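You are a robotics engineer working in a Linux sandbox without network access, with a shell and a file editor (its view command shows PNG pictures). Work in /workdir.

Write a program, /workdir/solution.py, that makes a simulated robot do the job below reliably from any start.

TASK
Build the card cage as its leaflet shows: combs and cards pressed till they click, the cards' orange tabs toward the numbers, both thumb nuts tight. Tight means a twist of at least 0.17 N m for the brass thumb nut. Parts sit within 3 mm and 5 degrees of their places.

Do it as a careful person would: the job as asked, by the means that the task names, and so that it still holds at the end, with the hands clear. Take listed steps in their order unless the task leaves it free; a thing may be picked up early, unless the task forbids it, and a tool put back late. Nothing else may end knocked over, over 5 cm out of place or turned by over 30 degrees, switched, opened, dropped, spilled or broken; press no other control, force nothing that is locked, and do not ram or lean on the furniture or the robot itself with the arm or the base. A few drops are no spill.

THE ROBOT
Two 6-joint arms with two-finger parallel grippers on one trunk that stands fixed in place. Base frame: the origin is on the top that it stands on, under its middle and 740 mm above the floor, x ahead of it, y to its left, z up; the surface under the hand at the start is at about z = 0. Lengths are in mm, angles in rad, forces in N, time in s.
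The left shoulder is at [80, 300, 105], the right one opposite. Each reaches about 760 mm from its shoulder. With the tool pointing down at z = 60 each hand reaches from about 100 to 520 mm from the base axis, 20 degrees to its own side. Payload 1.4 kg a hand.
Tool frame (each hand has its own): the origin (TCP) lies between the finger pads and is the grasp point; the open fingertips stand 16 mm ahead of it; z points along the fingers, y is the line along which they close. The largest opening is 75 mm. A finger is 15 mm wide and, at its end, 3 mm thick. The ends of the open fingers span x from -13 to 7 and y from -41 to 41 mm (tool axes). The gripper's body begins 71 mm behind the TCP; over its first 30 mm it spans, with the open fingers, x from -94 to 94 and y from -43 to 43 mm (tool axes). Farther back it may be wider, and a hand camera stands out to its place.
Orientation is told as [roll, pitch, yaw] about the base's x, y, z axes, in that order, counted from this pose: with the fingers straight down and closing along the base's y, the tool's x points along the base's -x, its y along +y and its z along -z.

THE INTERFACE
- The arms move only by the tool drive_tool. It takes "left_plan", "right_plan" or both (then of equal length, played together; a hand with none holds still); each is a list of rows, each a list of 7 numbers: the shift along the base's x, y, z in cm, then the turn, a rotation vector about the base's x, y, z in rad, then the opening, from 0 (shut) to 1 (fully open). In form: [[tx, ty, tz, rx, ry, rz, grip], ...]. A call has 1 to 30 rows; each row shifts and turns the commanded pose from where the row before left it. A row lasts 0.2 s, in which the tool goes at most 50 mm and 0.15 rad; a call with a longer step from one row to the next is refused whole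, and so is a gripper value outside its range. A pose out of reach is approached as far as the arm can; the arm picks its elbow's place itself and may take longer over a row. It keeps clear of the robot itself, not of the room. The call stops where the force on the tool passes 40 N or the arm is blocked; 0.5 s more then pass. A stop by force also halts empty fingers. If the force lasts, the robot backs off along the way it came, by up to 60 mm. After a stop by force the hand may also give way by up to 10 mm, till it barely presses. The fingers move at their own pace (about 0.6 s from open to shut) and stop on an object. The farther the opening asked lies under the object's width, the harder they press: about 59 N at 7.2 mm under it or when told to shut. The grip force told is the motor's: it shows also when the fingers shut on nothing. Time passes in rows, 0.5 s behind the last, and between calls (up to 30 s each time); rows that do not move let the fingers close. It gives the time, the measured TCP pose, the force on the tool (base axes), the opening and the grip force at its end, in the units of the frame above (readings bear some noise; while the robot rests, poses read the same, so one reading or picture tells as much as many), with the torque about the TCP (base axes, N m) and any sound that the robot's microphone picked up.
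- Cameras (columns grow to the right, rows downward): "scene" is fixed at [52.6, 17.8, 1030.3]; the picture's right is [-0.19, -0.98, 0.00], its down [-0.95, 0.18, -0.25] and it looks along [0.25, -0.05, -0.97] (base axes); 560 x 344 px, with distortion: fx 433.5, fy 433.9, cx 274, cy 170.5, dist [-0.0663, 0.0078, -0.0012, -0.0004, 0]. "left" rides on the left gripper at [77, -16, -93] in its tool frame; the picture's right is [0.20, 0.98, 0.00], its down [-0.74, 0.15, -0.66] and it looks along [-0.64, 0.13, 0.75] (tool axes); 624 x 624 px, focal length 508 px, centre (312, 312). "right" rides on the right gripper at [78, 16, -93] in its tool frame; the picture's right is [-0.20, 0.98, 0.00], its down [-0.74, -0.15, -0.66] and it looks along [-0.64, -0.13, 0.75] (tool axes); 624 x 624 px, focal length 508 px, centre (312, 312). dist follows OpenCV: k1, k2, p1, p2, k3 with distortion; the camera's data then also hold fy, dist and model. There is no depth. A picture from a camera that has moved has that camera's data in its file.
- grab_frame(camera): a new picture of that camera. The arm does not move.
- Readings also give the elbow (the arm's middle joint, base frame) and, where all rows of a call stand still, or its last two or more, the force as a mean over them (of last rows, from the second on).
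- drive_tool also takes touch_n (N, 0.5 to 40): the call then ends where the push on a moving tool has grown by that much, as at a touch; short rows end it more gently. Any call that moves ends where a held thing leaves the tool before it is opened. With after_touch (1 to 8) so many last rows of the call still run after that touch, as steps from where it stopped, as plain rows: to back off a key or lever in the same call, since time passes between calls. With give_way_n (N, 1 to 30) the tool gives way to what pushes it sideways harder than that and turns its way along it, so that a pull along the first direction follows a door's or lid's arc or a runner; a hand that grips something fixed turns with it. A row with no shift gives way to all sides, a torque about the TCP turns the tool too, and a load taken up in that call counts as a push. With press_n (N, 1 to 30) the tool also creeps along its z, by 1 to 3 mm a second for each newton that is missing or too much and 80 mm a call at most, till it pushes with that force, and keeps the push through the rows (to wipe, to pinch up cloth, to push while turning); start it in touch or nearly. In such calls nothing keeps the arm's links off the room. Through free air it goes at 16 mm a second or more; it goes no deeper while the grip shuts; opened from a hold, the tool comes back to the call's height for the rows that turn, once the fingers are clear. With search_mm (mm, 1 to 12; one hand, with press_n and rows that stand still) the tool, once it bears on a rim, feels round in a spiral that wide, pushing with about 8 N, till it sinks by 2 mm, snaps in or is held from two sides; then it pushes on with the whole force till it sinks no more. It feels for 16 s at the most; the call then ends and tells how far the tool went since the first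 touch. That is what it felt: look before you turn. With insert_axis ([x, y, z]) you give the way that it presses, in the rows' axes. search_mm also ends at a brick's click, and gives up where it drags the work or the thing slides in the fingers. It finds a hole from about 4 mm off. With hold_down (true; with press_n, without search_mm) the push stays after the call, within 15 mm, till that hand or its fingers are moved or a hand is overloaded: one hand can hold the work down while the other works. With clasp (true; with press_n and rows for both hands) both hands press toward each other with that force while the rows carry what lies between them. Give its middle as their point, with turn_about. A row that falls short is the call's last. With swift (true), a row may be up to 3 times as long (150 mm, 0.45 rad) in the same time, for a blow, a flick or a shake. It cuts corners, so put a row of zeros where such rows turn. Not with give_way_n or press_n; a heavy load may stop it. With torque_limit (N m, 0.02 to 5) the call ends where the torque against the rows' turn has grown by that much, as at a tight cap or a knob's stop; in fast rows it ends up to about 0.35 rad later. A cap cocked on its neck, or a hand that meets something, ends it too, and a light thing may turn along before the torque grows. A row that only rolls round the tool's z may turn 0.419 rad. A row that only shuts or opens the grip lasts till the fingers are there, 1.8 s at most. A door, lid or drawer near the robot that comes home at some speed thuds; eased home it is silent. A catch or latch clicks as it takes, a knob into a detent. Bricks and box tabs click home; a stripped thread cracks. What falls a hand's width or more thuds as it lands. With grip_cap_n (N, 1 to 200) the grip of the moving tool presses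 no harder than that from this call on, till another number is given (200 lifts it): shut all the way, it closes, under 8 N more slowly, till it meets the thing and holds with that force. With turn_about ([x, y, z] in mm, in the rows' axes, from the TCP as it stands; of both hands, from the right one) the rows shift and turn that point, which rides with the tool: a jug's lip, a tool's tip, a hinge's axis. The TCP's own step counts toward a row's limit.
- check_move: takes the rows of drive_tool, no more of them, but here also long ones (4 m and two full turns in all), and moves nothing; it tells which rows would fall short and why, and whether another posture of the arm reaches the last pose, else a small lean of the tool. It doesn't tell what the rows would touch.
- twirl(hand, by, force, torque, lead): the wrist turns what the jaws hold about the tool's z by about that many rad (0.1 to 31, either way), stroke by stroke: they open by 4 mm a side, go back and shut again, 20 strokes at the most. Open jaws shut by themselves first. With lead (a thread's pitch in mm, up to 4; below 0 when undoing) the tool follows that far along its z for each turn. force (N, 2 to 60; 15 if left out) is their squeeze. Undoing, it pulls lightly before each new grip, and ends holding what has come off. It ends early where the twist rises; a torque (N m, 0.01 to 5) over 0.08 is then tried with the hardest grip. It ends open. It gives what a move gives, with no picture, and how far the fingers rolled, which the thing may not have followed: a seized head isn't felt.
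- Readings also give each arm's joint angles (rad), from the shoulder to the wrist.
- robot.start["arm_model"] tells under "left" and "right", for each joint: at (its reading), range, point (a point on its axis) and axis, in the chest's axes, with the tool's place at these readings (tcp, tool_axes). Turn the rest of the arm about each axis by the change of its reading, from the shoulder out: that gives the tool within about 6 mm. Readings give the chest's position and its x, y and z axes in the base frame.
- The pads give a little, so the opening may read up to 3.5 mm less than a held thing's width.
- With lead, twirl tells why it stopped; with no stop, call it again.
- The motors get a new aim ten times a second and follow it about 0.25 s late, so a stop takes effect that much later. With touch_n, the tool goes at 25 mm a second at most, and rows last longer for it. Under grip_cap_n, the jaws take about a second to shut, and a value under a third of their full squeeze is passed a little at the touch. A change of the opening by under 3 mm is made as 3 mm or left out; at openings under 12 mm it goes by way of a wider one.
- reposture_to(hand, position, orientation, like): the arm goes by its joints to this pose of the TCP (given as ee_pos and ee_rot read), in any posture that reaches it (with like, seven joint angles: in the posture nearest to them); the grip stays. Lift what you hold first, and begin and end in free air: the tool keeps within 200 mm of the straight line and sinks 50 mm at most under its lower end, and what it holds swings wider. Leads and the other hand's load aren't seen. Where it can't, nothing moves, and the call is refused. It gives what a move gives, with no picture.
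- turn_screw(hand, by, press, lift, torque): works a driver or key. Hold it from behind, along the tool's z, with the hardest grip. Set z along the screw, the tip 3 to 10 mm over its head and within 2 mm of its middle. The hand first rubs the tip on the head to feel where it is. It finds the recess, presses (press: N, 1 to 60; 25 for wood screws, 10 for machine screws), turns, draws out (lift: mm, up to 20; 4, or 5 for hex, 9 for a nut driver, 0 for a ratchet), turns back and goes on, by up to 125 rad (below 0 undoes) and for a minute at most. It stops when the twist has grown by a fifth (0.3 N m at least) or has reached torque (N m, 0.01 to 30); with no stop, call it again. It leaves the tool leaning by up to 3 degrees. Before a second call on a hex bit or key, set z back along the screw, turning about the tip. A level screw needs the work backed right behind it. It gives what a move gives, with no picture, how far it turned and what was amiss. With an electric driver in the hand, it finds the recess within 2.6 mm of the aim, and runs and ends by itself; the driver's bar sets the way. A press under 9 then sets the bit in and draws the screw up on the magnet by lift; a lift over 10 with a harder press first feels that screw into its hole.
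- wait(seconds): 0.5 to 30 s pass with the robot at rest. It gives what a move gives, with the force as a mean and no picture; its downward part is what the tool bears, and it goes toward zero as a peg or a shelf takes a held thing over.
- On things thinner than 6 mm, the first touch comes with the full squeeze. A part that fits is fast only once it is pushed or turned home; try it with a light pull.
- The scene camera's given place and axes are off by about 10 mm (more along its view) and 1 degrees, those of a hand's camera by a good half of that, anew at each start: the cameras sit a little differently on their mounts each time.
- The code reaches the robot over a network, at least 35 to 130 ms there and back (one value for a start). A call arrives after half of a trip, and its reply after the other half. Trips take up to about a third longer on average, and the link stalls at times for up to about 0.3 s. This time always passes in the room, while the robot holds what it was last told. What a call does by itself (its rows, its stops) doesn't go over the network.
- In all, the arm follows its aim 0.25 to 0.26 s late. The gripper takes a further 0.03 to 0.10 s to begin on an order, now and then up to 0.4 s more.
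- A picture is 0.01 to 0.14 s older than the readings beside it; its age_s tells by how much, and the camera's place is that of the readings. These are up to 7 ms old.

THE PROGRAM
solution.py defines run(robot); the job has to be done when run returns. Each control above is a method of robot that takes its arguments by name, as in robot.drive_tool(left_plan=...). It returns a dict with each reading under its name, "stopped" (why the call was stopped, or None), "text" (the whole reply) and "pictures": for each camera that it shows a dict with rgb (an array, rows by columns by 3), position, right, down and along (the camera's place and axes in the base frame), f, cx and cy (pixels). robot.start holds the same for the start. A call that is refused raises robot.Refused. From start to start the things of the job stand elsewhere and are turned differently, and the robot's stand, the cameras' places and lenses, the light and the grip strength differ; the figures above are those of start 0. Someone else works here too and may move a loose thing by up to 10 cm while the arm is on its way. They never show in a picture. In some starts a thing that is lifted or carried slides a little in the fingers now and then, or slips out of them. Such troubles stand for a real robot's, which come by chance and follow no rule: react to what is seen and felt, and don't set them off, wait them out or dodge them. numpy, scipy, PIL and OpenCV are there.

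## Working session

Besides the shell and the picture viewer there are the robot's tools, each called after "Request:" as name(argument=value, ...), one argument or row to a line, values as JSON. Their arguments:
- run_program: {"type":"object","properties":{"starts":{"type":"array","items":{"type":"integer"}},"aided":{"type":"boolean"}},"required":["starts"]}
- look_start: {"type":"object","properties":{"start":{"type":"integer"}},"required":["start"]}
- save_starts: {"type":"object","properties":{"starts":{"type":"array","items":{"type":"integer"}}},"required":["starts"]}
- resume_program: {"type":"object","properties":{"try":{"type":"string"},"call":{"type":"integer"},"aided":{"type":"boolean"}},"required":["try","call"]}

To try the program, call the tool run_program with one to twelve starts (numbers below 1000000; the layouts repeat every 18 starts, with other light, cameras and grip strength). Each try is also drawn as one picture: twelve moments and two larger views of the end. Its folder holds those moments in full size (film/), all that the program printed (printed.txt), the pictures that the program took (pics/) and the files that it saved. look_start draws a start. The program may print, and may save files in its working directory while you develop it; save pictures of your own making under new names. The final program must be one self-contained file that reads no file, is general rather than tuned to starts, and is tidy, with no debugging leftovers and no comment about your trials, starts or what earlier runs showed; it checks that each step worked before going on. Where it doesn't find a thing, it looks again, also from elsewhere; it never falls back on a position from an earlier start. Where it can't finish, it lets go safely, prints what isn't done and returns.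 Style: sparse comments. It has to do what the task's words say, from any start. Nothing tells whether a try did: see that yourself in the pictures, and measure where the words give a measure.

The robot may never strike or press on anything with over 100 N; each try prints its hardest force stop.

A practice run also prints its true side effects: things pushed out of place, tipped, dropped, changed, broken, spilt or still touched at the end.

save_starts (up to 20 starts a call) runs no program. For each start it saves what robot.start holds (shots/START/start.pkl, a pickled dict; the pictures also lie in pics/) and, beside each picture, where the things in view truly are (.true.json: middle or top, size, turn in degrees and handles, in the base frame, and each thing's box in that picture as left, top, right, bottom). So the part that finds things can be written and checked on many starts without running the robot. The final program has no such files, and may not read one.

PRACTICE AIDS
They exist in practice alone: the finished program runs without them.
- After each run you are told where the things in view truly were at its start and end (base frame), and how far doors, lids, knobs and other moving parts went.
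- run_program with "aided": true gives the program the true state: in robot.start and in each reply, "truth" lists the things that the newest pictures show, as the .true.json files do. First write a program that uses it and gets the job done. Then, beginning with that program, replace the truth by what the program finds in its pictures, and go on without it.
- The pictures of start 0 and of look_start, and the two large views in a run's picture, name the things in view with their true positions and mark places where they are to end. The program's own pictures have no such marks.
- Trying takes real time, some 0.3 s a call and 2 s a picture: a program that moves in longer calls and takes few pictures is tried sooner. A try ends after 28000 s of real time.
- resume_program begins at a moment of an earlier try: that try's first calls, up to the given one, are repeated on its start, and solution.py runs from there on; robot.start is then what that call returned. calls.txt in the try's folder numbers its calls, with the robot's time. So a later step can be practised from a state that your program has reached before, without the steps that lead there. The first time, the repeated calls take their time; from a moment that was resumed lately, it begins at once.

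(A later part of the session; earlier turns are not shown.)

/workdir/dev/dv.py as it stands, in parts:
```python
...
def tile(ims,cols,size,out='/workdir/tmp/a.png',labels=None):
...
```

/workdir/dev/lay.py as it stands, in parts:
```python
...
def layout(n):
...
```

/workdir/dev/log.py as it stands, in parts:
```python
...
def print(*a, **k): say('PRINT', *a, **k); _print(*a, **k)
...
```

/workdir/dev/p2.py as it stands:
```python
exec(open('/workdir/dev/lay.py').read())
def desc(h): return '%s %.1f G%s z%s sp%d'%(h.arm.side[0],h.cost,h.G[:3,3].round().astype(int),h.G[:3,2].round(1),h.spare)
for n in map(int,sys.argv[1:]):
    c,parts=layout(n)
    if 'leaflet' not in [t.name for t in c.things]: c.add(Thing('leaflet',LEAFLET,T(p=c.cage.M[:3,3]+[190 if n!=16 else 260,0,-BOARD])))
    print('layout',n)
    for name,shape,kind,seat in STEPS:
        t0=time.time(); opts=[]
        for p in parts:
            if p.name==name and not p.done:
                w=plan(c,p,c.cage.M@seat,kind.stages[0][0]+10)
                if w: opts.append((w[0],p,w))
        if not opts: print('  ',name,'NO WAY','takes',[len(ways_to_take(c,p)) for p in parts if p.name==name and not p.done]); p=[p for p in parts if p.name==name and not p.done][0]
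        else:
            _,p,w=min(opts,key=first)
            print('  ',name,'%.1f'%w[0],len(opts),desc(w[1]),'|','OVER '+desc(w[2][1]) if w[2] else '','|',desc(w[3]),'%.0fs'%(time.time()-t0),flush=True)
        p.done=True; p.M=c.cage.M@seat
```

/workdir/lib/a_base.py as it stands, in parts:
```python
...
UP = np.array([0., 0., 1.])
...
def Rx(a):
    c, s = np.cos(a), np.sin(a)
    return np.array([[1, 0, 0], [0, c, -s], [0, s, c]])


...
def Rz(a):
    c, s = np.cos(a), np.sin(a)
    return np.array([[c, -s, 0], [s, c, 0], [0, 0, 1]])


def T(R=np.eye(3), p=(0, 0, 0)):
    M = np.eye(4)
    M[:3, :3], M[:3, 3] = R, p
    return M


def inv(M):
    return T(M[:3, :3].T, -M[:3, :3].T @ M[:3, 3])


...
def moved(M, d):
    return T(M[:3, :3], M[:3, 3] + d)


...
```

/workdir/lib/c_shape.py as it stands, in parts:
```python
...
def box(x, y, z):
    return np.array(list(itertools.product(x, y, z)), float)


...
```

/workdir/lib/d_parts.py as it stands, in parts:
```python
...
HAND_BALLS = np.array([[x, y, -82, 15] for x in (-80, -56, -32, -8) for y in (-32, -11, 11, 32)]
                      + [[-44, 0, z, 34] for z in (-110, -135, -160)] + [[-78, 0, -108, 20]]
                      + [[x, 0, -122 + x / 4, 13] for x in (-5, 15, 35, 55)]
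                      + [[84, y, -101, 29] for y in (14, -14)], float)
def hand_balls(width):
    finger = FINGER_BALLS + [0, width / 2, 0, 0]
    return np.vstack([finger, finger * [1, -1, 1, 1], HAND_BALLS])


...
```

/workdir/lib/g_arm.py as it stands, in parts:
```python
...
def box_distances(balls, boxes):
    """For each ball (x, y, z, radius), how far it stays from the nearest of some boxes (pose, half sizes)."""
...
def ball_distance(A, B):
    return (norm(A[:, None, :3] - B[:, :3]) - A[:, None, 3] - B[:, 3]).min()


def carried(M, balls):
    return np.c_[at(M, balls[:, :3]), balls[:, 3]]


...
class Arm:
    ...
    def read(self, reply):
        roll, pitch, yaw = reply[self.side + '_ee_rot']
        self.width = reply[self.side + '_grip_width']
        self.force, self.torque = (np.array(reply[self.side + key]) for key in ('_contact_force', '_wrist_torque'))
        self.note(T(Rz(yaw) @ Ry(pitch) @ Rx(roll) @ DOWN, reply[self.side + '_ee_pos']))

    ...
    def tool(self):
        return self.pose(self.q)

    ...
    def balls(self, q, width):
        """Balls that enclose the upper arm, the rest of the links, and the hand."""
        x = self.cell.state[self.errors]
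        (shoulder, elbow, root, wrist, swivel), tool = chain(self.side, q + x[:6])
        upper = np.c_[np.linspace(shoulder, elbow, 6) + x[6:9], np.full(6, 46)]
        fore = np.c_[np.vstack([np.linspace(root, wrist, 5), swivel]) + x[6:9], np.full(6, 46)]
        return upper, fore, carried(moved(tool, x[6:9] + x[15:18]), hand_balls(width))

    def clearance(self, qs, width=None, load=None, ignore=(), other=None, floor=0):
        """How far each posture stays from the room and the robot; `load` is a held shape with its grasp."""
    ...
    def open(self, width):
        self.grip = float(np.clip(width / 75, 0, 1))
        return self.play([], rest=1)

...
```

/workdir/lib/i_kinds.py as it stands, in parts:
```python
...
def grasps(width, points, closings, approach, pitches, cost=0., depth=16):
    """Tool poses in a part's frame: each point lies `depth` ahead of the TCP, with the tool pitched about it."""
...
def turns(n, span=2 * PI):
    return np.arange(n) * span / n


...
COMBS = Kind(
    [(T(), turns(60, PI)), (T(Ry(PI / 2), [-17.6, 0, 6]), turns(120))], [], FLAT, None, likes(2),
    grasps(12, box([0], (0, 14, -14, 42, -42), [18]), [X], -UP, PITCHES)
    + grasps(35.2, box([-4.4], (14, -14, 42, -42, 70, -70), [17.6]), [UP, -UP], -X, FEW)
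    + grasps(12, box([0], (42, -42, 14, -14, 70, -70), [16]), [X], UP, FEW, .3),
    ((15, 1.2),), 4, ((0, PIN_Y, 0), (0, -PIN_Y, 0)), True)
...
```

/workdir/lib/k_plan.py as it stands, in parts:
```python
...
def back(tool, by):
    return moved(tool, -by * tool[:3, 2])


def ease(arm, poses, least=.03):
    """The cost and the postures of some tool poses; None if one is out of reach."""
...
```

```bash
cd /workdir && (python3 dev/p2.py 2 3 4 5 6 7 8 9 > tmp/p2a.txt & python3 dev/p2.py 10 11 12 13 14 15 16 17 > tmp/p2b.txt; wait); cat tmp/p2a.txt tmp/p2b.txt | awk '/layout/||/NO WAY/{print;next} {c=($2=="card")?$3:$2; if (c>1.5) print}'
```

```text
layout 2
   yellow card 1.6 1 l 0.8 G[-24   0  62] z[ 0.6  0.  -0.8] sp24 |  | l 1.2 G[-24   0  62] z[ 0.6  0.  -0.8] sp12 0s
   nut 2.5 1 r 3.2 G[-7  7 19] z[ 0.4 -0.4 -0.8] sp8 |  | r 0.9 G[-7 -7 19] z[ 0.4  0.4 -0.8] sp12 1s
layout 3
   comb 4.2 1 l 1.2 G[-13  67  18] z[1.  0.2 0. ] sp14 | OVER r 0.6 G[ 0  3 35] z[-0.  -0.2 -1. ] sp20 | r 0.6 G[ 0 -3 35] z[ 0.   0.2 -1. ] sp12 1s
   bar NO WAY takes [0]
   nut NO WAY takes [0]
layout 4
   comb 4.0 1 l 0.8 G[-13 -34  18] z[ 0.9 -0.5  0. ] sp14 | OVER r 0.6 G[ 0 -3 35] z[ 0.   0.2 -1. ] sp20 | r 0.6 G[ 0 -3 35] z[ 0.   0.2 -1. ] sp12 1s
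   yellow card 1.6 1 l 0.8 G[-24   0  62] z[ 0.6  0.  -0.8] sp24 |  | l 1.2 G[-24   0  62] z[ 0.6  0.  -0.8] sp12 0s
layout 5
   comb 3.9 1 l 0.5 G[-13 -45  18] z[1.  0.2 0. ] sp24 | OVER r 0.6 G[ 0 -3 35] z[ 0.   0.2 -1. ] sp20 | r 0.6 G[ 0 -3 35] z[ 0.   0.2 -1. ] sp12 0s
layout 6
   yellow card 1.6 1 l 0.8 G[-24   0  62] z[ 0.6  0.  -0.8] sp24 |  | l 1.2 G[-24   0  62] z[ 0.6  0.  -0.8] sp12 0s
layout 7
   comb 4.0 1 l 0.7 G[-13  39  18] z[1.  0.2 0. ] sp14 | OVER r 0.6 G[ 0  3 35] z[-0.  -0.2 -1. ] sp20 | r 0.6 G[ 0 -3 35] z[ 0.   0.2 -1. ] sp12 1s
   yellow card 1.6 1 l 0.8 G[-24   0  62] z[ 0.6  0.  -0.8] sp24 |  | l 1.2 G[-24   0  62] z[ 0.6  0.  -0.8] sp12 0s
layout 8
   comb 7.1 1 r 0.3 G[-13 -11  18] z[ 1.  -0.2  0. ] sp24 | OVER l 0.0 G[13 39 18] z[-1.   0.2  0. ] sp20 | r 0.8 G[ 0 -3 35] z[ 0.   0.2 -1. ] sp12 2s
layout 9
   comb 4.3 1 l 1.1 G[-13 -78  18] z[0.9 0.5 0. ] sp24 | OVER r 0.8 G[ 0 -3 35] z[ 0.   0.2 -1. ] sp20 | r 0.8 G[ 0 -3 35] z[ 0.   0.2 -1. ] sp12 1s
layout 10
   nut 4.2 1 l 1.1 G[10  0 19] z[-0.6  0.  -0.8] sp14 | OVER r 0.7 G[ 0  5 -7] z[ 0.  -0.3  0.9] sp20 | r 0.7 G[-4 -4 20] z[ 0.2  0.2 -0.9] sp12 1s
layout 11
   comb 7.2 1 r 0.5 G[-13 -17  18] z[1.  0.2 0. ] sp24 | OVER l 0.0 G[13 39 18] z[-1.   0.2  0. ] sp20 | r 0.8 G[ 0 -3 35] z[ 0.   0.2 -1. ] sp12 3s
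   comb NO WAY takes [0]
   nut 1.6 1 r 1.0 G[-7 -7 19] z[ 0.4  0.4 -0.8] sp14 |  | r 1.1 G[-7 -7 19] z[ 0.4  0.4 -0.8] sp12 1s
layout 12
   comb 4.0 2 l 0.5 G[-13 -39  18] z[ 1.  -0.2  0. ] sp24 | OVER r 0.8 G[ 0 -3 35] z[ 0.   0.2 -1. ] sp20 | r 0.8 G[ 0 -3 35] z[ 0.   0.2 -1. ] sp12 1s
   comb 3.9 1 l 0.6 G[-13 -39  18] z[ 1.  -0.2  0. ] sp14 | OVER r 0.6 G[ 0 -3 35] z[ 0.   0.2 -1. ] sp20 | r 0.6 G[ 0 -3 35] z[ 0.   0.2 -1. ] sp12 1s
   yellow card 1.6 1 l 0.8 G[-24   0  62] z[ 0.6  0.  -0.8] sp24 |  | l 1.2 G[-24   0  62] z[ 0.6  0.  -0.8] sp12 0s
   nut NO WAY takes [0]
layout 13
   comb 4.0 2 l 0.5 G[-13  39  18] z[1.  0.2 0. ] sp24 | OVER r 0.8 G[ 0  3 35] z[-0.  -0.2 -1. ] sp20 | r 0.8 G[ 0 -3 35] z[ 0.   0.2 -1. ] sp12 1s
   comb 3.9 1 l 0.6 G[-13 -39  18] z[ 1.  -0.2  0. ] sp14 | OVER r 0.6 G[ 0 -3 35] z[ 0.   0.2 -1. ] sp20 | r 0.6 G[ 0 -3 35] z[ 0.   0.2 -1. ] sp12 0s
   yellow card 1.6 1 l 0.8 G[-24   0  62] z[ 0.6  0.  -0.8] sp24 |  | l 1.2 G[-24   0  62] z[ 0.6  0.  -0.8] sp12 0s
layout 14
   comb 7.1 1 r 0.3 G[-13 -17  18] z[1.  0.2 0. ] sp24 | OVER l 0.0 G[13 39 18] z[-1.   0.2  0. ] sp20 | r 0.8 G[ 0 -3 35] z[ 0.   0.2 -1. ] sp12 2s
   bar 1.7 1 r 0.8 G[  0 -15  18] z[ 0.  0. -1.] sp14 |  | r 1.3 G[  0 -15  18] z[ 0.  0. -1.] sp12 0s
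   nut NO WAY takes [0, 0]
   nut NO WAY takes [0]
layout 15
   comb 4.0 1 l 0.4 G[-13 -45  18] z[1.  0.2 0. ] sp24 | OVER r 0.8 G[ 0 -3 35] z[ 0.   0.2 -1. ] sp20 | r 0.8 G[ 0 -3 35] z[ 0.   0.2 -1. ] sp12 1s
   comb NO WAY takes [0]
   yellow card 1.6 1 l 0.8 G[-24   0  62] z[ 0.6  0.  -0.8] sp24 |  | l 1.2 G[-24   0  62] z[ 0.6  0.  -0.8] sp12 0s
layout 16
   yellow card 1.6 1 l 0.8 G[-24   0  62] z[ 0.6  0.  -0.8] sp24 |  | l 1.2 G[-24   0  62] z[ 0.6  0.  -0.8] sp12 0s
layout 17
   comb 3.9 1 l 0.5 G[-13 -39  18] z[ 1.  -0.2  0. ] sp24 | OVER r 0.6 G[ 0 -3 35] z[ 0.   0.2 -1. ] sp20 | r 0.6 G[ 0 -3 35] z[ 0.   0.2 -1. ] sp12 1s
   yellow card 1.6 1 l 0.8 G[-24   0  62] z[ 0.6  0.  -0.8] sp24 |  | l 1.2 G[-24   0  62] z[ 0.6  0.  -0.8] sp12 0s
```

```bash
cd /workdir && cat > dev/p3.py <<'EOF'
exec(open('/workdir/dev/lay.py').read())
tile([cv2.imread(f'/workdir/shots/{n}/pics/000_scene.png') for n in (3,11,15,1)],2,800)
im=cv2.imread('/workdir/tmp/a.png'); cv2.imwrite('/workdir/tmp/a.png',np.vstack([im[:492],im[800:1292]]))
c,parts=layout(3)
p=[p for p in parts if p.name=='nut' and p.M[0,3]<200][0]; arm=c.arms[1]
res=[]
for yaw in turns(24):
  for pitch in np.arange(-1.1,.7,.15):
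    for roll in (0,.2,-.2,.35,-.35):
        g=grasps(24.8, box([0], [0], [2.5]), [Y], -UP, [pitch])[0]
        L=T(p=[0,np.sign(roll)*12.4,16]); tool=p.M@T(Rz(yaw))@g.G@L@T(Rx(roll))@inv(L)
        w=ease(arm,[tool,back(tool,45),moved(tool,40*UP)])
        if w:
            b=carried(tool,hand_balls(24.8+12))
            res.append((arm.clearance(w[1],24.8+12,ignore=[p],floor=-20).min(),(b[:,2]-b[:,3]).min(),w[0],yaw,pitch,roll,*w[1][0]))
for r in sorted(res,reverse=True)[:25]: print(np.array(r))
EOF
python3 dev/p3.py
```

```text
[-1.39  1.14  0.14  4.71  0.4   0.2  -0.19 -0.03  0.88  1.02 -0.34 -0.39]
[-3.03  1.03  0.13  4.71  0.25  0.2  -0.24 -0.21  0.95  0.97 -0.29 -0.46]
[-3.22  1.14  0.16  4.97  0.4   0.2  -0.07 -0.14  0.97  0.98 -0.38 -0.54]
[-3.44  1.46  0.48  3.14 -0.65  0.2  -0.14 -0.6   1.13  1.02 -0.68  1.29]
[-4.34  0.9   0.14  4.71  0.1   0.2  -0.31 -0.39  1.02  0.93 -0.22 -0.54]
[-5.92  1.32  0.34  3.14 -0.5   0.2  -0.33 -0.58  1.09  0.98 -0.53  1.05]
[-6.28  1.25  0.17  4.97  0.55  0.2  -0.02  0.04  0.9   1.03 -0.43 -0.46]
[-7.13  0.88  0.2   4.71 -0.05  0.2  -0.42 -0.58  1.09  0.9  -0.13 -0.63]
[-7.25 -0.25  0.25  4.97  0.1   0.35 -0.1  -0.6   1.15  0.91 -0.35 -0.61]
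[-8.74  0.07  0.24  5.24  0.4   0.35  0.18 -0.35  1.13  0.94 -0.51 -0.59]
[-8.83  1.14  0.13  4.45  0.4   0.2  -0.31  0.05  0.8   1.06 -0.29 -0.25]
[-8.87  2.68  0.44  2.88 -0.5   0.   -0.46 -0.74  1.14  0.95 -0.46  1.11]
[-8.89 -2.43  0.72  3.14 -0.8   0.2   0.08 -0.53  1.16  1.1  -0.81  1.59]
[-9.07  2.69  0.57  2.88 -0.65  0.   -0.21 -0.74  1.17  1.01 -0.64  1.37]
[-10.51   1.03   0.33   4.71  -0.2    0.2   -0.57  -0.75   1.14   0.9   -0.01  -0.76]
[-10.75   0.26   0.18   4.97   0.55   0.35   0.11   0.     0.97   1.    -0.52  -0.36]
[-10.84   1.25   0.17   4.45   0.55   0.2   -0.29   0.22   0.71   1.14  -0.32  -0.21]
[-11.25   0.26   0.18   4.45   0.55   0.35  -0.17   0.21   0.75   1.12  -0.41  -0.11]
[-11.83   0.3    0.38   3.14  -0.5    0.35  -0.26  -0.36   1.     1.06  -0.59   1.23]
[-11.98   0.26   0.18   4.71   0.55   0.35  -0.04   0.12   0.85   1.06  -0.47  -0.23]
[-12.17  -0.1    0.28   5.24   0.25   0.35   0.07  -0.57   1.18   0.94  -0.43  -0.71]
[-12.43   1.03   0.11   4.45   0.25   0.2   -0.34  -0.12   0.88   0.99  -0.26  -0.29]
[-12.66   1.14   0.2    5.24   0.4    0.2    0.04  -0.27   1.06   0.96  -0.41  -0.7 ]
[-12.78   1.03   0.17   4.97   0.25   0.2   -0.15  -0.32   1.03   0.95  -0.31  -0.64]
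[-12.98  -0.1    0.2    4.97   0.25   0.35  -0.    -0.39   1.09   0.93  -0.42  -0.51]
```

View /workdir/tmp/a.png

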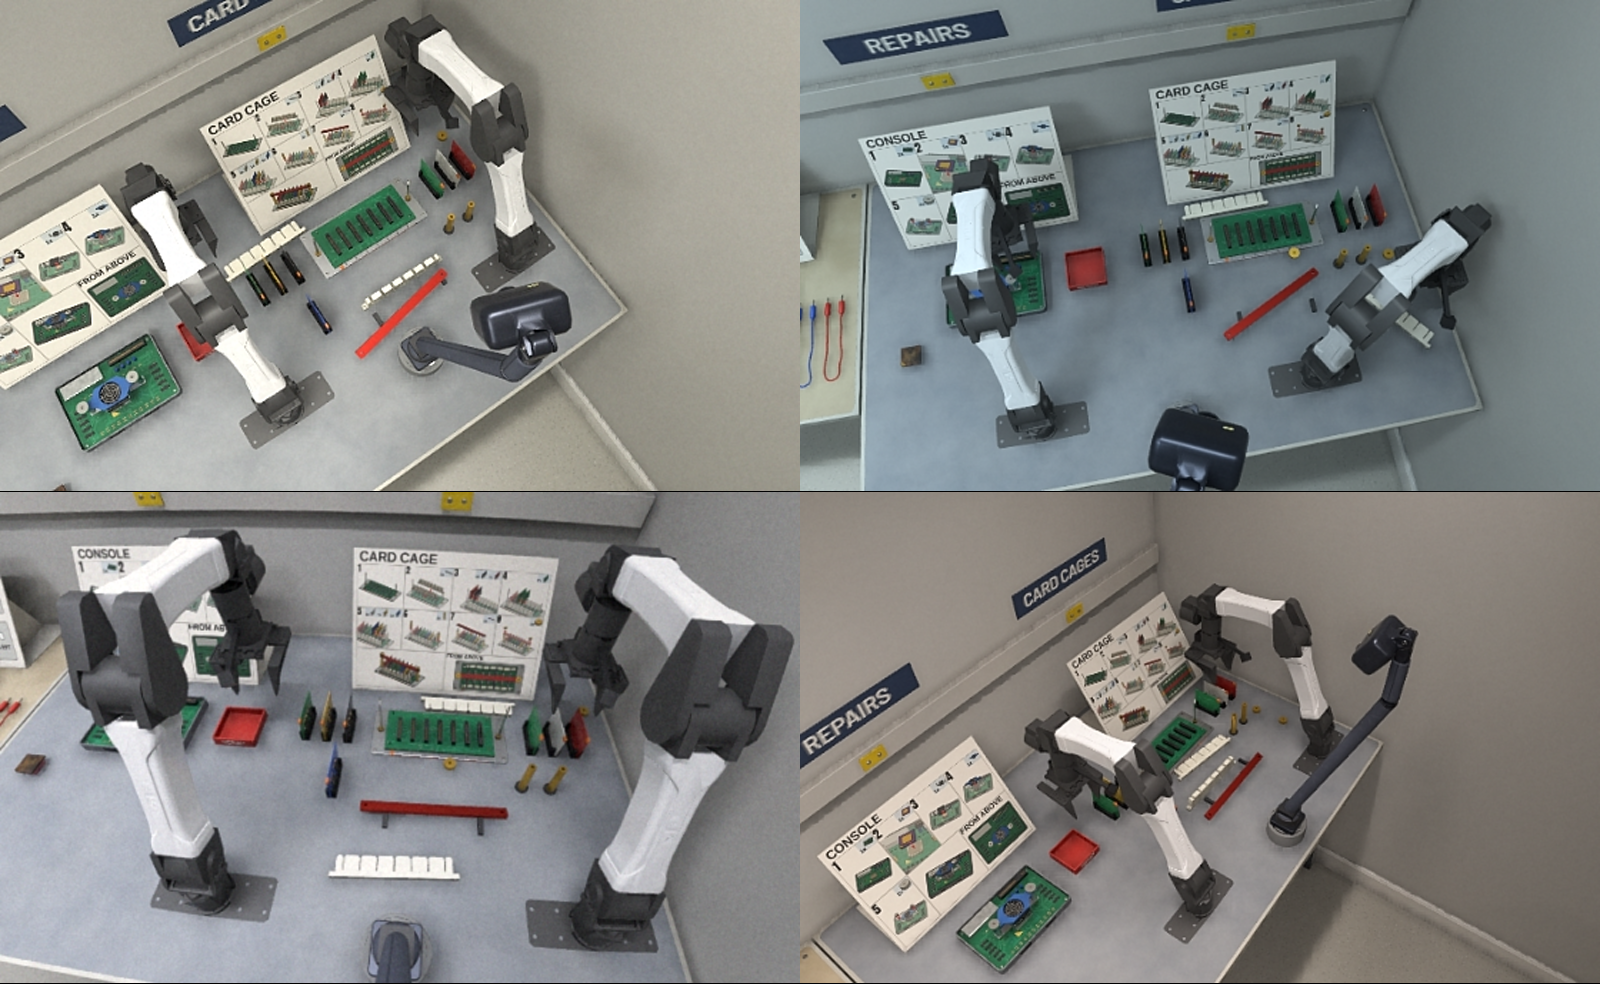

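```bash
cd /workdir && cat > dev/p3.py <<'EOF'
exec(open('/workdir/dev/lay.py').read())
def why(c,arm,qs,w,p):
    out={}
    for q in qs:
        upper,fore,hand=arm.balls(q,w)
        for t in c.things:
            if t is p: continue
            B=[(t.M@M,h) for M,h in t.shape.bulk]
            for nm,b in (('fore',fore),('upper',upper[2:]),('fing',hand[:-len(HAND_BALLS)]),('body',hand[-len(HAND_BALLS):-2]),('cam',hand[-2:])):
                out[t.name+'/'+nm]=min(out.get(t.name+'/'+nm,99),box_distances(b,B).min())
        out['self']=min(out.get('self',99),ball_distance(hand,upper))
    return ' '.join('%s %.0f'%(k,v) for k,v in sorted(out.items(),key=lambda kv:kv[1])[:4])
c,parts=layout(3)
p=[p for p in parts if p.name=='nut' and p.M[0,3]<200][0]; arm=c.arms[1]
c.things=[t for t in c.things if t is p or not t.kind]
res=[]
for yaw in turns(48):
  for pitch in np.arange(-1.1,.9,.1):
    for roll in (0,.1,.2,.3):
        g=grasps(24.8, box([0], [0], [2.5]), [Y], -UP, [pitch])[0]
        L=T(p=[0,np.sign(roll)*12.4,16]); tool=p.M@T(Rz(yaw))@g.G@L@T(Rx(roll))@inv(L)
        w=ease(arm,[tool,back(tool,45),moved(tool,40*UP)])
        if w:
            b=carried(tool,hand_balls(24.8+12))
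            res.append((arm.clearance(w[1],24.8+12,ignore=[p],floor=-20).min(),(b[:,2]-b[:,3]).min(),w[0],yaw,pitch,roll,*w[1][0],w[1]))
for r in sorted(res,key=first,reverse=True)[:10]+sorted([r for r in res if r[5]==0],key=first,reverse=True)[:6]: print(np.array(r[:-1]),why(c,arm,r[-1],37,p))
for n in (11,15):
  c,parts=layout(n); p=[p for p in parts if p.name=='comb' and p.M[0,3]>450][0]; res=[]
  for arm in c.arms:
   for y in (0,14,-14,42,-42,70,-70,95,-95):
    for up in (0,3,5):
     for g in grasps(35.2, box([-4.4+0*up], [y], [17.6]), [UP, -UP], -X, np.arange(-.8,.6,.15)):
      for like in COMBS.likes:
       for roll in (0,.1,.2,.3,-.1,-.2,-.3):
        L=T(p=[0,np.sign(roll)*17.6,16]); tool=moved(p.M@like@g.G@L@T(Rx(roll))@inv(L),up*UP)
        if tool[2,2]>-.3: continue
        w=ease(arm,[tool,back(tool,45),moved(tool,40*UP)])
        if w:
            b=carried(tool,hand_balls(35.2+10))
            res.append((arm.clearance(w[1],35.2+10,ignore=[p],floor=-20).min(),(b[:,2]-b[:,3]).min(),w[0],y,up,roll,*tool[:3,2],*w[1][0],arm,w[1]))
  print(n,len(res))
  for r in sorted(res,key=first,reverse=True)[:8]+sorted([r for r in res if abs(r[5])<.15],key=first,reverse=True)[:6]: print(np.array(r[:-2]),why(c,r[-2],r[-1],45,p))
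EOF
python3 dev/p3.py
```

```text
[ 8.45  1.29  0.19  5.11  0.6   0.2   0.07  0.05  0.94  1.02 -0.47 -0.49] self 8 bench/cam 9 stand/body 13 bench/fing 14
[ 7.11  1.29  0.21  5.37  0.6   0.2   0.21 -0.08  1.05  0.97 -0.52 -0.62] bench/cam 7 stand/body 7 self 9 stand/fing 13
[ 5.96  1.29  0.25  5.5   0.6   0.2   0.28 -0.16  1.11  0.96 -0.54 -0.68] bench/cam 6 self 7 stand/body 10 trunk/fing 18
[ 5.68  0.77  0.44  3.14 -0.6   0.3  -0.16 -0.44  1.06  1.05 -0.66  1.32] self 6 bench/fing 9 bench/body 10 trunk/cam 12
[ 5.63  1.41  0.44  3.01 -0.6   0.2  -0.22 -0.51  1.08  1.04 -0.63  1.35] bench/fing 6 bench/body 6 self 7 stand/cam 15
[ 5.41  1.29  0.18  4.97  0.6   0.2  -0.    0.1   0.88  1.05 -0.44 -0.43] self 5 stand/body 10 bench/cam 10 bench/fing 12
[ 5.39  0.9   0.55  3.14 -0.7   0.3  -0.04 -0.42  1.08  1.09 -0.73  1.5 ] self 5 stand/cam 11 trunk/cam 11 trunk/fing 15
[ 5.22  1.29  0.19  5.24  0.6   0.2   0.14 -0.01  0.99  1.   -0.49 -0.55] stand/body 5 bench/cam 8 self 9 stand/fing 11
[ 3.98  0.77  0.48  3.01 -0.6   0.3  -0.19 -0.36  1.01  1.09 -0.64  1.45] bench/fing 4 bench/body 4 stand/cam 8 self 18
[ 3.34  1.22  0.17  4.97  0.5   0.2  -0.03 -0.02  0.92  1.01 -0.41 -0.48] bench/cam 3 self 7 bench/fing 12 stand/body 22
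[-0.08  2.54  0.22  5.5   0.7   0.    0.17  0.09  0.98  1.02 -0.49 -0.69] stand/body -0 bench/cam 4 stand/fing 9 bench/fing 16
[-0.69  2.54  0.21  5.37  0.7   0.    0.1   0.15  0.92  1.05 -0.46 -0.63] stand/body -1 bench/cam 1 stand/fing 8 bench/fing 14
[-0.96  2.54  0.2   5.24  0.7   0.    0.02  0.2   0.86  1.08 -0.43 -0.58] bench/cam -1 stand/body -1 stand/fing 11 bench/fing 12
[-1.02  2.54  0.23  5.63  0.7   0.    0.25  0.03  1.04  1.   -0.52 -0.74] stand/body -1 bench/cam 6 self 16 stand/fing 17
[-1.25  2.54  0.26  5.76  0.7   0.    0.33 -0.04  1.1   0.98 -0.54 -0.8 ] stand/body -1 bench/cam 8 self 10 stand/fing 17
[-1.47  2.54  0.3   5.89  0.7   0.    0.41 -0.12  1.17  0.96 -0.56 -0.85] stand/body -1 self -0 bench/cam 10 trunk/fing 10
11 1909
[11.92  5.2   0.55 95.    5.   -0.2   0.2   0.1  -0.98  0.35  0.6  -0.1   0.84  0.03  1.91] leaflet/fing 12 cage/fing 13 black card/fing 13 stand/fing 14
[11.24  3.2   0.55 95.    3.   -0.2   0.2   0.1  -0.98  0.35  0.61 -0.09  0.84  0.03  1.91] leaflet/fing 11 cage/fing 12 stand/fing 13 black card/fing 13
[10.62  5.32  0.53 95.    5.   -0.2   0.19  0.25 -0.95  0.29  0.58 -0.01  0.74  0.18  1.89] cage/fing 11 leaflet/fing 12 cage/body 15 black card/fing 16
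[ 9.97  0.2   0.55 95.    0.   -0.2   0.2   0.1  -0.98  0.35  0.61 -0.09  0.83  0.03  1.91] cage/fing 10 leaflet/fing 10 stand/fing 12 black card/fing 13
[ 9.81  5.88  0.53 95.    5.   -0.1   0.1   0.1  -0.99  0.33  0.7  -0.27  1.01  0.06  1.9 ] leaflet/fing 10 black card/fing 14 stand/fing 16 cage/fing 16
[ 9.64  5.97  0.5  95.    5.   -0.1   0.1   0.25 -0.96  0.28  0.67 -0.17  0.91  0.21  1.86] leaflet/fing 10 cage/fing 14 black card/fing 16 stand/fing 17
[ 9.56  3.32  0.53 95.    3.   -0.2   0.19  0.25 -0.95  0.29  0.58 -0.    0.73  0.18  1.89] cage/fing 10 leaflet/fing 11 cage/body 15 stand/fing 16
[ 9.13  3.88  0.53 95.    3.   -0.1   0.1   0.1  -0.99  0.33  0.7  -0.26  1.    0.06  1.9 ] leaflet/fing 9 black card/fing 14 cage/fing 15 stand/fing 15
[ 9.81  5.88  0.53 95.    5.   -0.1   0.1   0.1  -0.99  0.33  0.7  -0.27  1.01  0.06  1.9 ] leaflet/fing 10 black card/fing 14 stand/fing 16 cage/fing 16
[ 9.64  5.97  0.5  95.    5.   -0.1   0.1   0.25 -0.96  0.28  0.67 -0.17  0.91  0.21  1.86] leaflet/fing 10 cage/fing 14 black card/fing 16 stand/fing 17
[ 9.13  3.88  0.53 95.    3.   -0.1   0.1   0.1  -0.99  0.33  0.7  -0.26  1.    0.06  1.9 ] leaflet/fing 9 black card/fing 14 cage/fing 15 stand/fing 15
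[ 8.96  3.97  0.5  95.    3.   -0.1   0.1   0.25 -0.96  0.28  0.67 -0.16  0.9   0.21  1.86] leaflet/fing 9 cage/fing 12 black card/fing 16 stand/fing 17
[ 8.1   0.88  0.53 95.    0.   -0.1   0.1   0.1  -0.99  0.33  0.7  -0.25  0.99  0.06  1.9 ] leaflet/fing 8 cage/fing 12 black card/fing 14 stand/fing 15
[ 7.93  0.97  0.5  95.    0.   -0.1   0.1   0.25 -0.96  0.28  0.67 -0.16  0.89  0.21  1.86] leaflet/fing 8 cage/fing 9 black card/fing 16 stand/fing 17
15 1722
[12.38  6.52  0.34 95.    5.    0.    0.    0.05 -1.    0.26  0.77 -0.41  1.2   0.05 -1.31] cage/fing 12 leaflet/fing 14 green card/fing 20 stand/fing 23
[11.79  5.85  0.25 95.    5.    0.1   0.1   0.05 -0.99  0.27  0.66 -0.23  1.03  0.02 -1.3 ] cage/fing 12 leaflet/fing 16 green card/fing 20 stand/fing 21
[11.15  5.17  0.22 95.    5.    0.2   0.2   0.05 -0.98  0.28  0.56 -0.06  0.86 -0.01 -1.29] cage/fing 11 cage/body 15 leaflet/fing 18 stand/fing 20
[11.13  6.64  0.33 95.    5.    0.    0.    0.2  -0.98  0.2   0.73 -0.36  1.16  0.2  -1.37] green card/fing 11 leaflet/fing 14 cage/fing 14 red card/cam 18
[11.12  4.64  0.33 95.    3.    0.    0.    0.2  -0.98  0.2   0.73 -0.35  1.15  0.2  -1.37] green card/fing 11 cage/fing 13 leaflet/fing 14 red card/cam 17
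[11.08  5.99  0.26 95.    5.    0.1   0.1   0.2  -0.98  0.21  0.62 -0.18  0.99  0.17 -1.34] green card/fing 11 red card/cam 13 cage/fing 14 leaflet/fing 16
[10.96  4.52  0.33 95.    3.    0.    0.    0.05 -1.    0.26  0.77 -0.41  1.19  0.05 -1.31] cage/fing 11 leaflet/fing 13 green card/fing 20 stand/fing 23
[10.6   3.99  0.26 95.    3.    0.1   0.1   0.2  -0.98  0.21  0.62 -0.17  0.98  0.17 -1.34] green card/fing 11 red card/cam 11 cage/fing 13 leaflet/fing 15
[12.38  6.52  0.34 95.    5.    0.    0.    0.05 -1.    0.26  0.77 -0.41  1.2   0.05 -1.31] cage/fing 12 leaflet/fing 14 green card/fing 20 stand/fing 23
[11.79  5.85  0.25 95.    5.    0.1   0.1   0.05 -0.99  0.27  0.66 -0.23  1.03  0.02 -1.3 ] cage/fing 12 leaflet/fing 16 green card/fing 20 stand/fing 21
[11.13  6.64  0.33 95.    5.    0.    0.    0.2  -0.98  0.2   0.73 -0.36  1.16  0.2  -1.37] green card/fing 11 leaflet/fing 14 cage/fing 14 red card/cam 18
[11.12  4.64  0.33 95.    3.    0.    0.    0.2  -0.98  0.2   0.73 -0.35  1.15  0.2  -1.37] green card/fing 11 cage/fing 13 leaflet/fing 14 red card/cam 17
[11.08  5.99  0.26 95.    5.    0.1   0.1   0.2  -0.98  0.21  0.62 -0.18  0.99  0.17 -1.34] green card/fing 11 red card/cam 13 cage/fing 14 leaflet/fing 16
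[10.96  4.52  0.33 95.    3.    0.    0.    0.05 -1.    0.26  0.77 -0.41  1.19  0.05 -1.31] cage/fing 11 leaflet/fing 13 green card/fing 20 stand/fing 23
```

```bash
cd /workdir && cat dev/x3.py; ls old/dev1 old/lib1 old/lib2; for r in 016 017; do echo == $r; grep -v "^   \[" runs/${r}_start0/printed.txt | cut -c1-220 | head -70; done
```

```text
COL = {'power': 'red', 'processor': 'black', 'memory': 'green', 'video': 'blue', 'sound': 'yellow', 'port': 'white'}
REL = {'processor card': (0, 189), 'sound card': (0, 234), 'video card': (-130, 199), 'port card': (0, -236), 'power card': (0, -281)}
def run(robot):
    c = Cell(robot)
    try:
        t = [t for t in robot.start['truth'] if t['name'] in REL][0]; K = np.array(t['centre'][:2]) - REL[t['name']]; print('cage', K)
        for arm in c.arms: arm.park()
        first = []
        for arm in c.arms:
            s = SIGN[arm.side]; pictures = []
            for turn in (0, .45, .9):
                q = ik(arm.side, T(Ry(.05) @ DOWN, [220, 300 * s, 130])); q[0] = -turn * s
                arm.move(q); v = arm.look(); pictures.append(v.picture)
            w = np.median(np.vstack([p['rgb'][:300].reshape(-1, 3) for p in pictures]), 0); arm.white = w
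            print(arm.side, w, arm.find_mount(pictures), dd(arm.mount, arm.told_mount))
            arm.park()
        c.cage = Thing('cage', CAGE, T(p=[*K, BOARD])); c.things.append(c.cage); c.cov[:2, :2] = np.eye(2) * .01; c.cov[5, 5] = 1e-8
        c.sides = [block((-900, 900), (-1200, K[1] - 360), (0, 1500)), block((K[0] - 160, 900), (K[1] + 470, 1200), (0, 275))]
        c.unseen = [block((130, 900), (-900, 900), (0, 85)), block((K[0] + 62, 900), (-900, 900), (0, 275))]
        pts = at(c.cage.M, box((-50, 0, 50), (-110, -55, 0, 55, 110), [13])); views = []
        for arm in c.arms:
            mine = []; arm.other.park()
            for k in range(5):
                t0 = time.process_time(); v = c.glance(arm, pts, 240, mine); t1 = time.process_time()
                f = c.sight(v, c.cage); mine.append(v)
                print(k, arm.q, f and (int(f.found), f.count), '%.1f %.1f' % (t1 - t0, time.process_time() - t1))
            views += mine
            x = c.state[arm.errors]; print(x[:6] * 57.3, x[6:12], x[12:15] * 57.3, x[15:18])
        face = at(c.cage.M, box([140], (-250, -125, 0, 125, 250), (0, 100, 200)))
        for arm in c.arms:
            arm.other.park(); v = c.glance(arm, face, 450); c.sight(v, c.cage); views.append(v)
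        lf = [t for e in LOG for t in e['truth'] if t['name'] == 'leaflet' and abs(t['centre'][1] - K[1]) < 200]; print(lf[:1])
        if lf:
            c.things.append(Thing('leaflet', LEAFLET, T(Rz(np.radians(lf[0]['yaw'] + 90)), [*lf[0]['centre'][:2], 0]))); c.unseen.pop()
        grid = box(np.arange(50, K[0] + 170, 40), K[1] + np.arange(-340, 441, 40), [5])
        grid = grid[box_distances(np.c_[grid, np.zeros(len(grid))], [(t.M @ M, h) for t in c.things for M, h in t.shape.bulk]) > 5]
        if lf: grid = grid[(np.abs(at(inv(c.things[-1].M), grid)[:, :2]) > [100, 210]).any(1)]
        t0 = time.process_time(); c.scan(grid, 3, views); print('scan', len(views), time.process_time() - t0, 'time', c.t)
        pickle.dump(dict(state=c.state, mounts=[a.mount for a in c.arms], K=K), open('cal.pkl', 'wb'))
    finally: save_log()
old/dev1:
arm0.py
ba0.py
col0.py
dv.py
e1.py
e2.py
e3.py
e4.py
kin.py
kin0.py
log.py
mod0.py
p.sh
plot.py
refine.py
sh.py
show.py
t1.py
t10.py
t11.py
t12.py
t2.py
t3.py
t4.py
t5.py
t6.py
t7.py
t8.py
t9.py
vis.py
x0.py
x1.py
x2.py
zoom.py

old/lib1:
a_base.py
b_colours.py
c_shape.py
d_parts.py
e_vision.py
g_arm.py
h_cell.py
i_grasp.py

old/lib2:
a_base.py
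b_colours.py
c_shape.py
d_parts.py
e_vision.py
f_find.py
g_arm.py
h_cell.py
i_grasp.py
== 016
   start t 523.5 w 0.8 F [-6.4, -1.5, 26.8] T [-0.12, -0.33, -0.24] gf 59.5
   0 t 525.3 w 13.8 F [-0.1, 0.5, 0.7] T [-0.04, -0.02, -0.02] gf 0.1
      [  2.1    0.7  -15.5   -0.29   0.51  -0.09] None
   1 t 526.9 w 13.8 F [0.5, 1.2, 0.3] T [0.0, 0.02, -0.04] gf 0.0
      [  2.2    0.6  -16.7   -0.18   0.4   -0.05] None
   2 t 528.4 w 13.8 F [0.0, -0.8, 0.8] T [-0.02, -0.01, 0.0] gf 0.0
      [  2.5    1.6  -16.9   -0.23   0.34  -0.07] None
   3 t 530.0 w 13.8 F [-0.1, -0.7, -1.2] T [-0.02, 0.02, -0.03] gf 0.0
      [  1.7    1.1  -18.5   -0.23   0.39  -0.07] None
   4 t 531.5 w 13.8 F [0.0, 0.7, 0.2] T [-0.01, -0.04, 0.02] gf 0.1
      [  1.4    1.9  -19.3   -0.18   0.45   0.12] None
   5 t 533.1 w 13.8 F [-0.3, 0.8, 0.9] T [-0.04, 0.02, -0.03] gf 0.2
      [  1.2    1.1  -21.7   -0.18   0.45   0.06] None
   6 t 534.6 w 13.8 F [0.4, -0.6, 0.3] T [-0.02, 0.02, 0.0] gf 0.2
      [  0.4    1.1  -22.6   -0.29   0.51   0.03] None
   7 t 536.2 w 13.8 F [-0.4, -0.4, 0.6] T [-0.04, -0.03, -0.01] gf 0.0
      [  0.4    1.8  -23.3   -0.18   0.4    0.12] None
   8 t 537.7 w 13.8 F [0.5, -0.1, 0.8] T [0.01, 0.02, 0.06] gf 0.1
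      [  0.     1.4  -25.1   -0.18   0.51   0.12] None
   eased t 539.9 w 13.5 F [0.0, -0.1, 1.4] T [-0.06, 0.01, 0.02] gf 0.0
      truth processor card [417.0, -55.0, 53.0] -90.0 3 {}
== 017
   start t 523.5 w 0.8 F [-6.4, -1.5, 26.8] T [-0.12, -0.33, -0.24] gf 59.5
      truth processor card [417.0, -55.0, 53.0] -90.0 3 {}
   27 t 525.4 w 0.5 F [-5.7, -0.9, 27.7] T [-0.02, -0.44, -0.1] gf 59.0
      [-1.   -0.2  -0.8  -0.49  0.1  -0.04] [0.   0.   0.01 0.05 0.   0.01] None
      truth processor card [417.0, -55.0, 53.0] -89.0 3 {}
   27 t 527.2 w 0.5 F [-3.4, -0.7, 28.4] T [-0.01, -0.53, -0.03] gf 58.9
      [-2.3  -0.1  -1.6  -0.54 -0.19 -0.  ] [ 0.   -0.    0.    0.03  0.01  0.  ] None
      truth processor card [417.0, -55.0, 53.0] -89.0 4 {}
   29 t 529.0 w 0.5 F [-1.3, -0.5, 24.8] T [0.04, 0.18, 0.04] gf 58.8
      [-2.7  -0.1  -3.9  -0.88  0.09  0.01] [ 0.   -0.    0.    0.01 -0.    0.  ] None
      truth processor card [417.0, -55.0, 50.0] -90.0 3 {}
   31 t 530.9 w 0.5 F [1.2, -0.9, 34.0] T [-0.02, 0.31, -0.01] gf 59.4
      [-4.2   0.3  -5.3  -0.95  0.6   0.28] [ 0.    0.01  0.01  0.02  0.01 -0.  ] snap
      truth processor card [417.0, -55.0, 50.0] -90.0 2 {}
   eased t 533.1 w 0.5 F [4.6, 2.8, 5.3] T [0.07, -0.3, 0.01] gf 59.0
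      truth processor card [418.0, -55.0, 49.0] -90.0 1 {}
```

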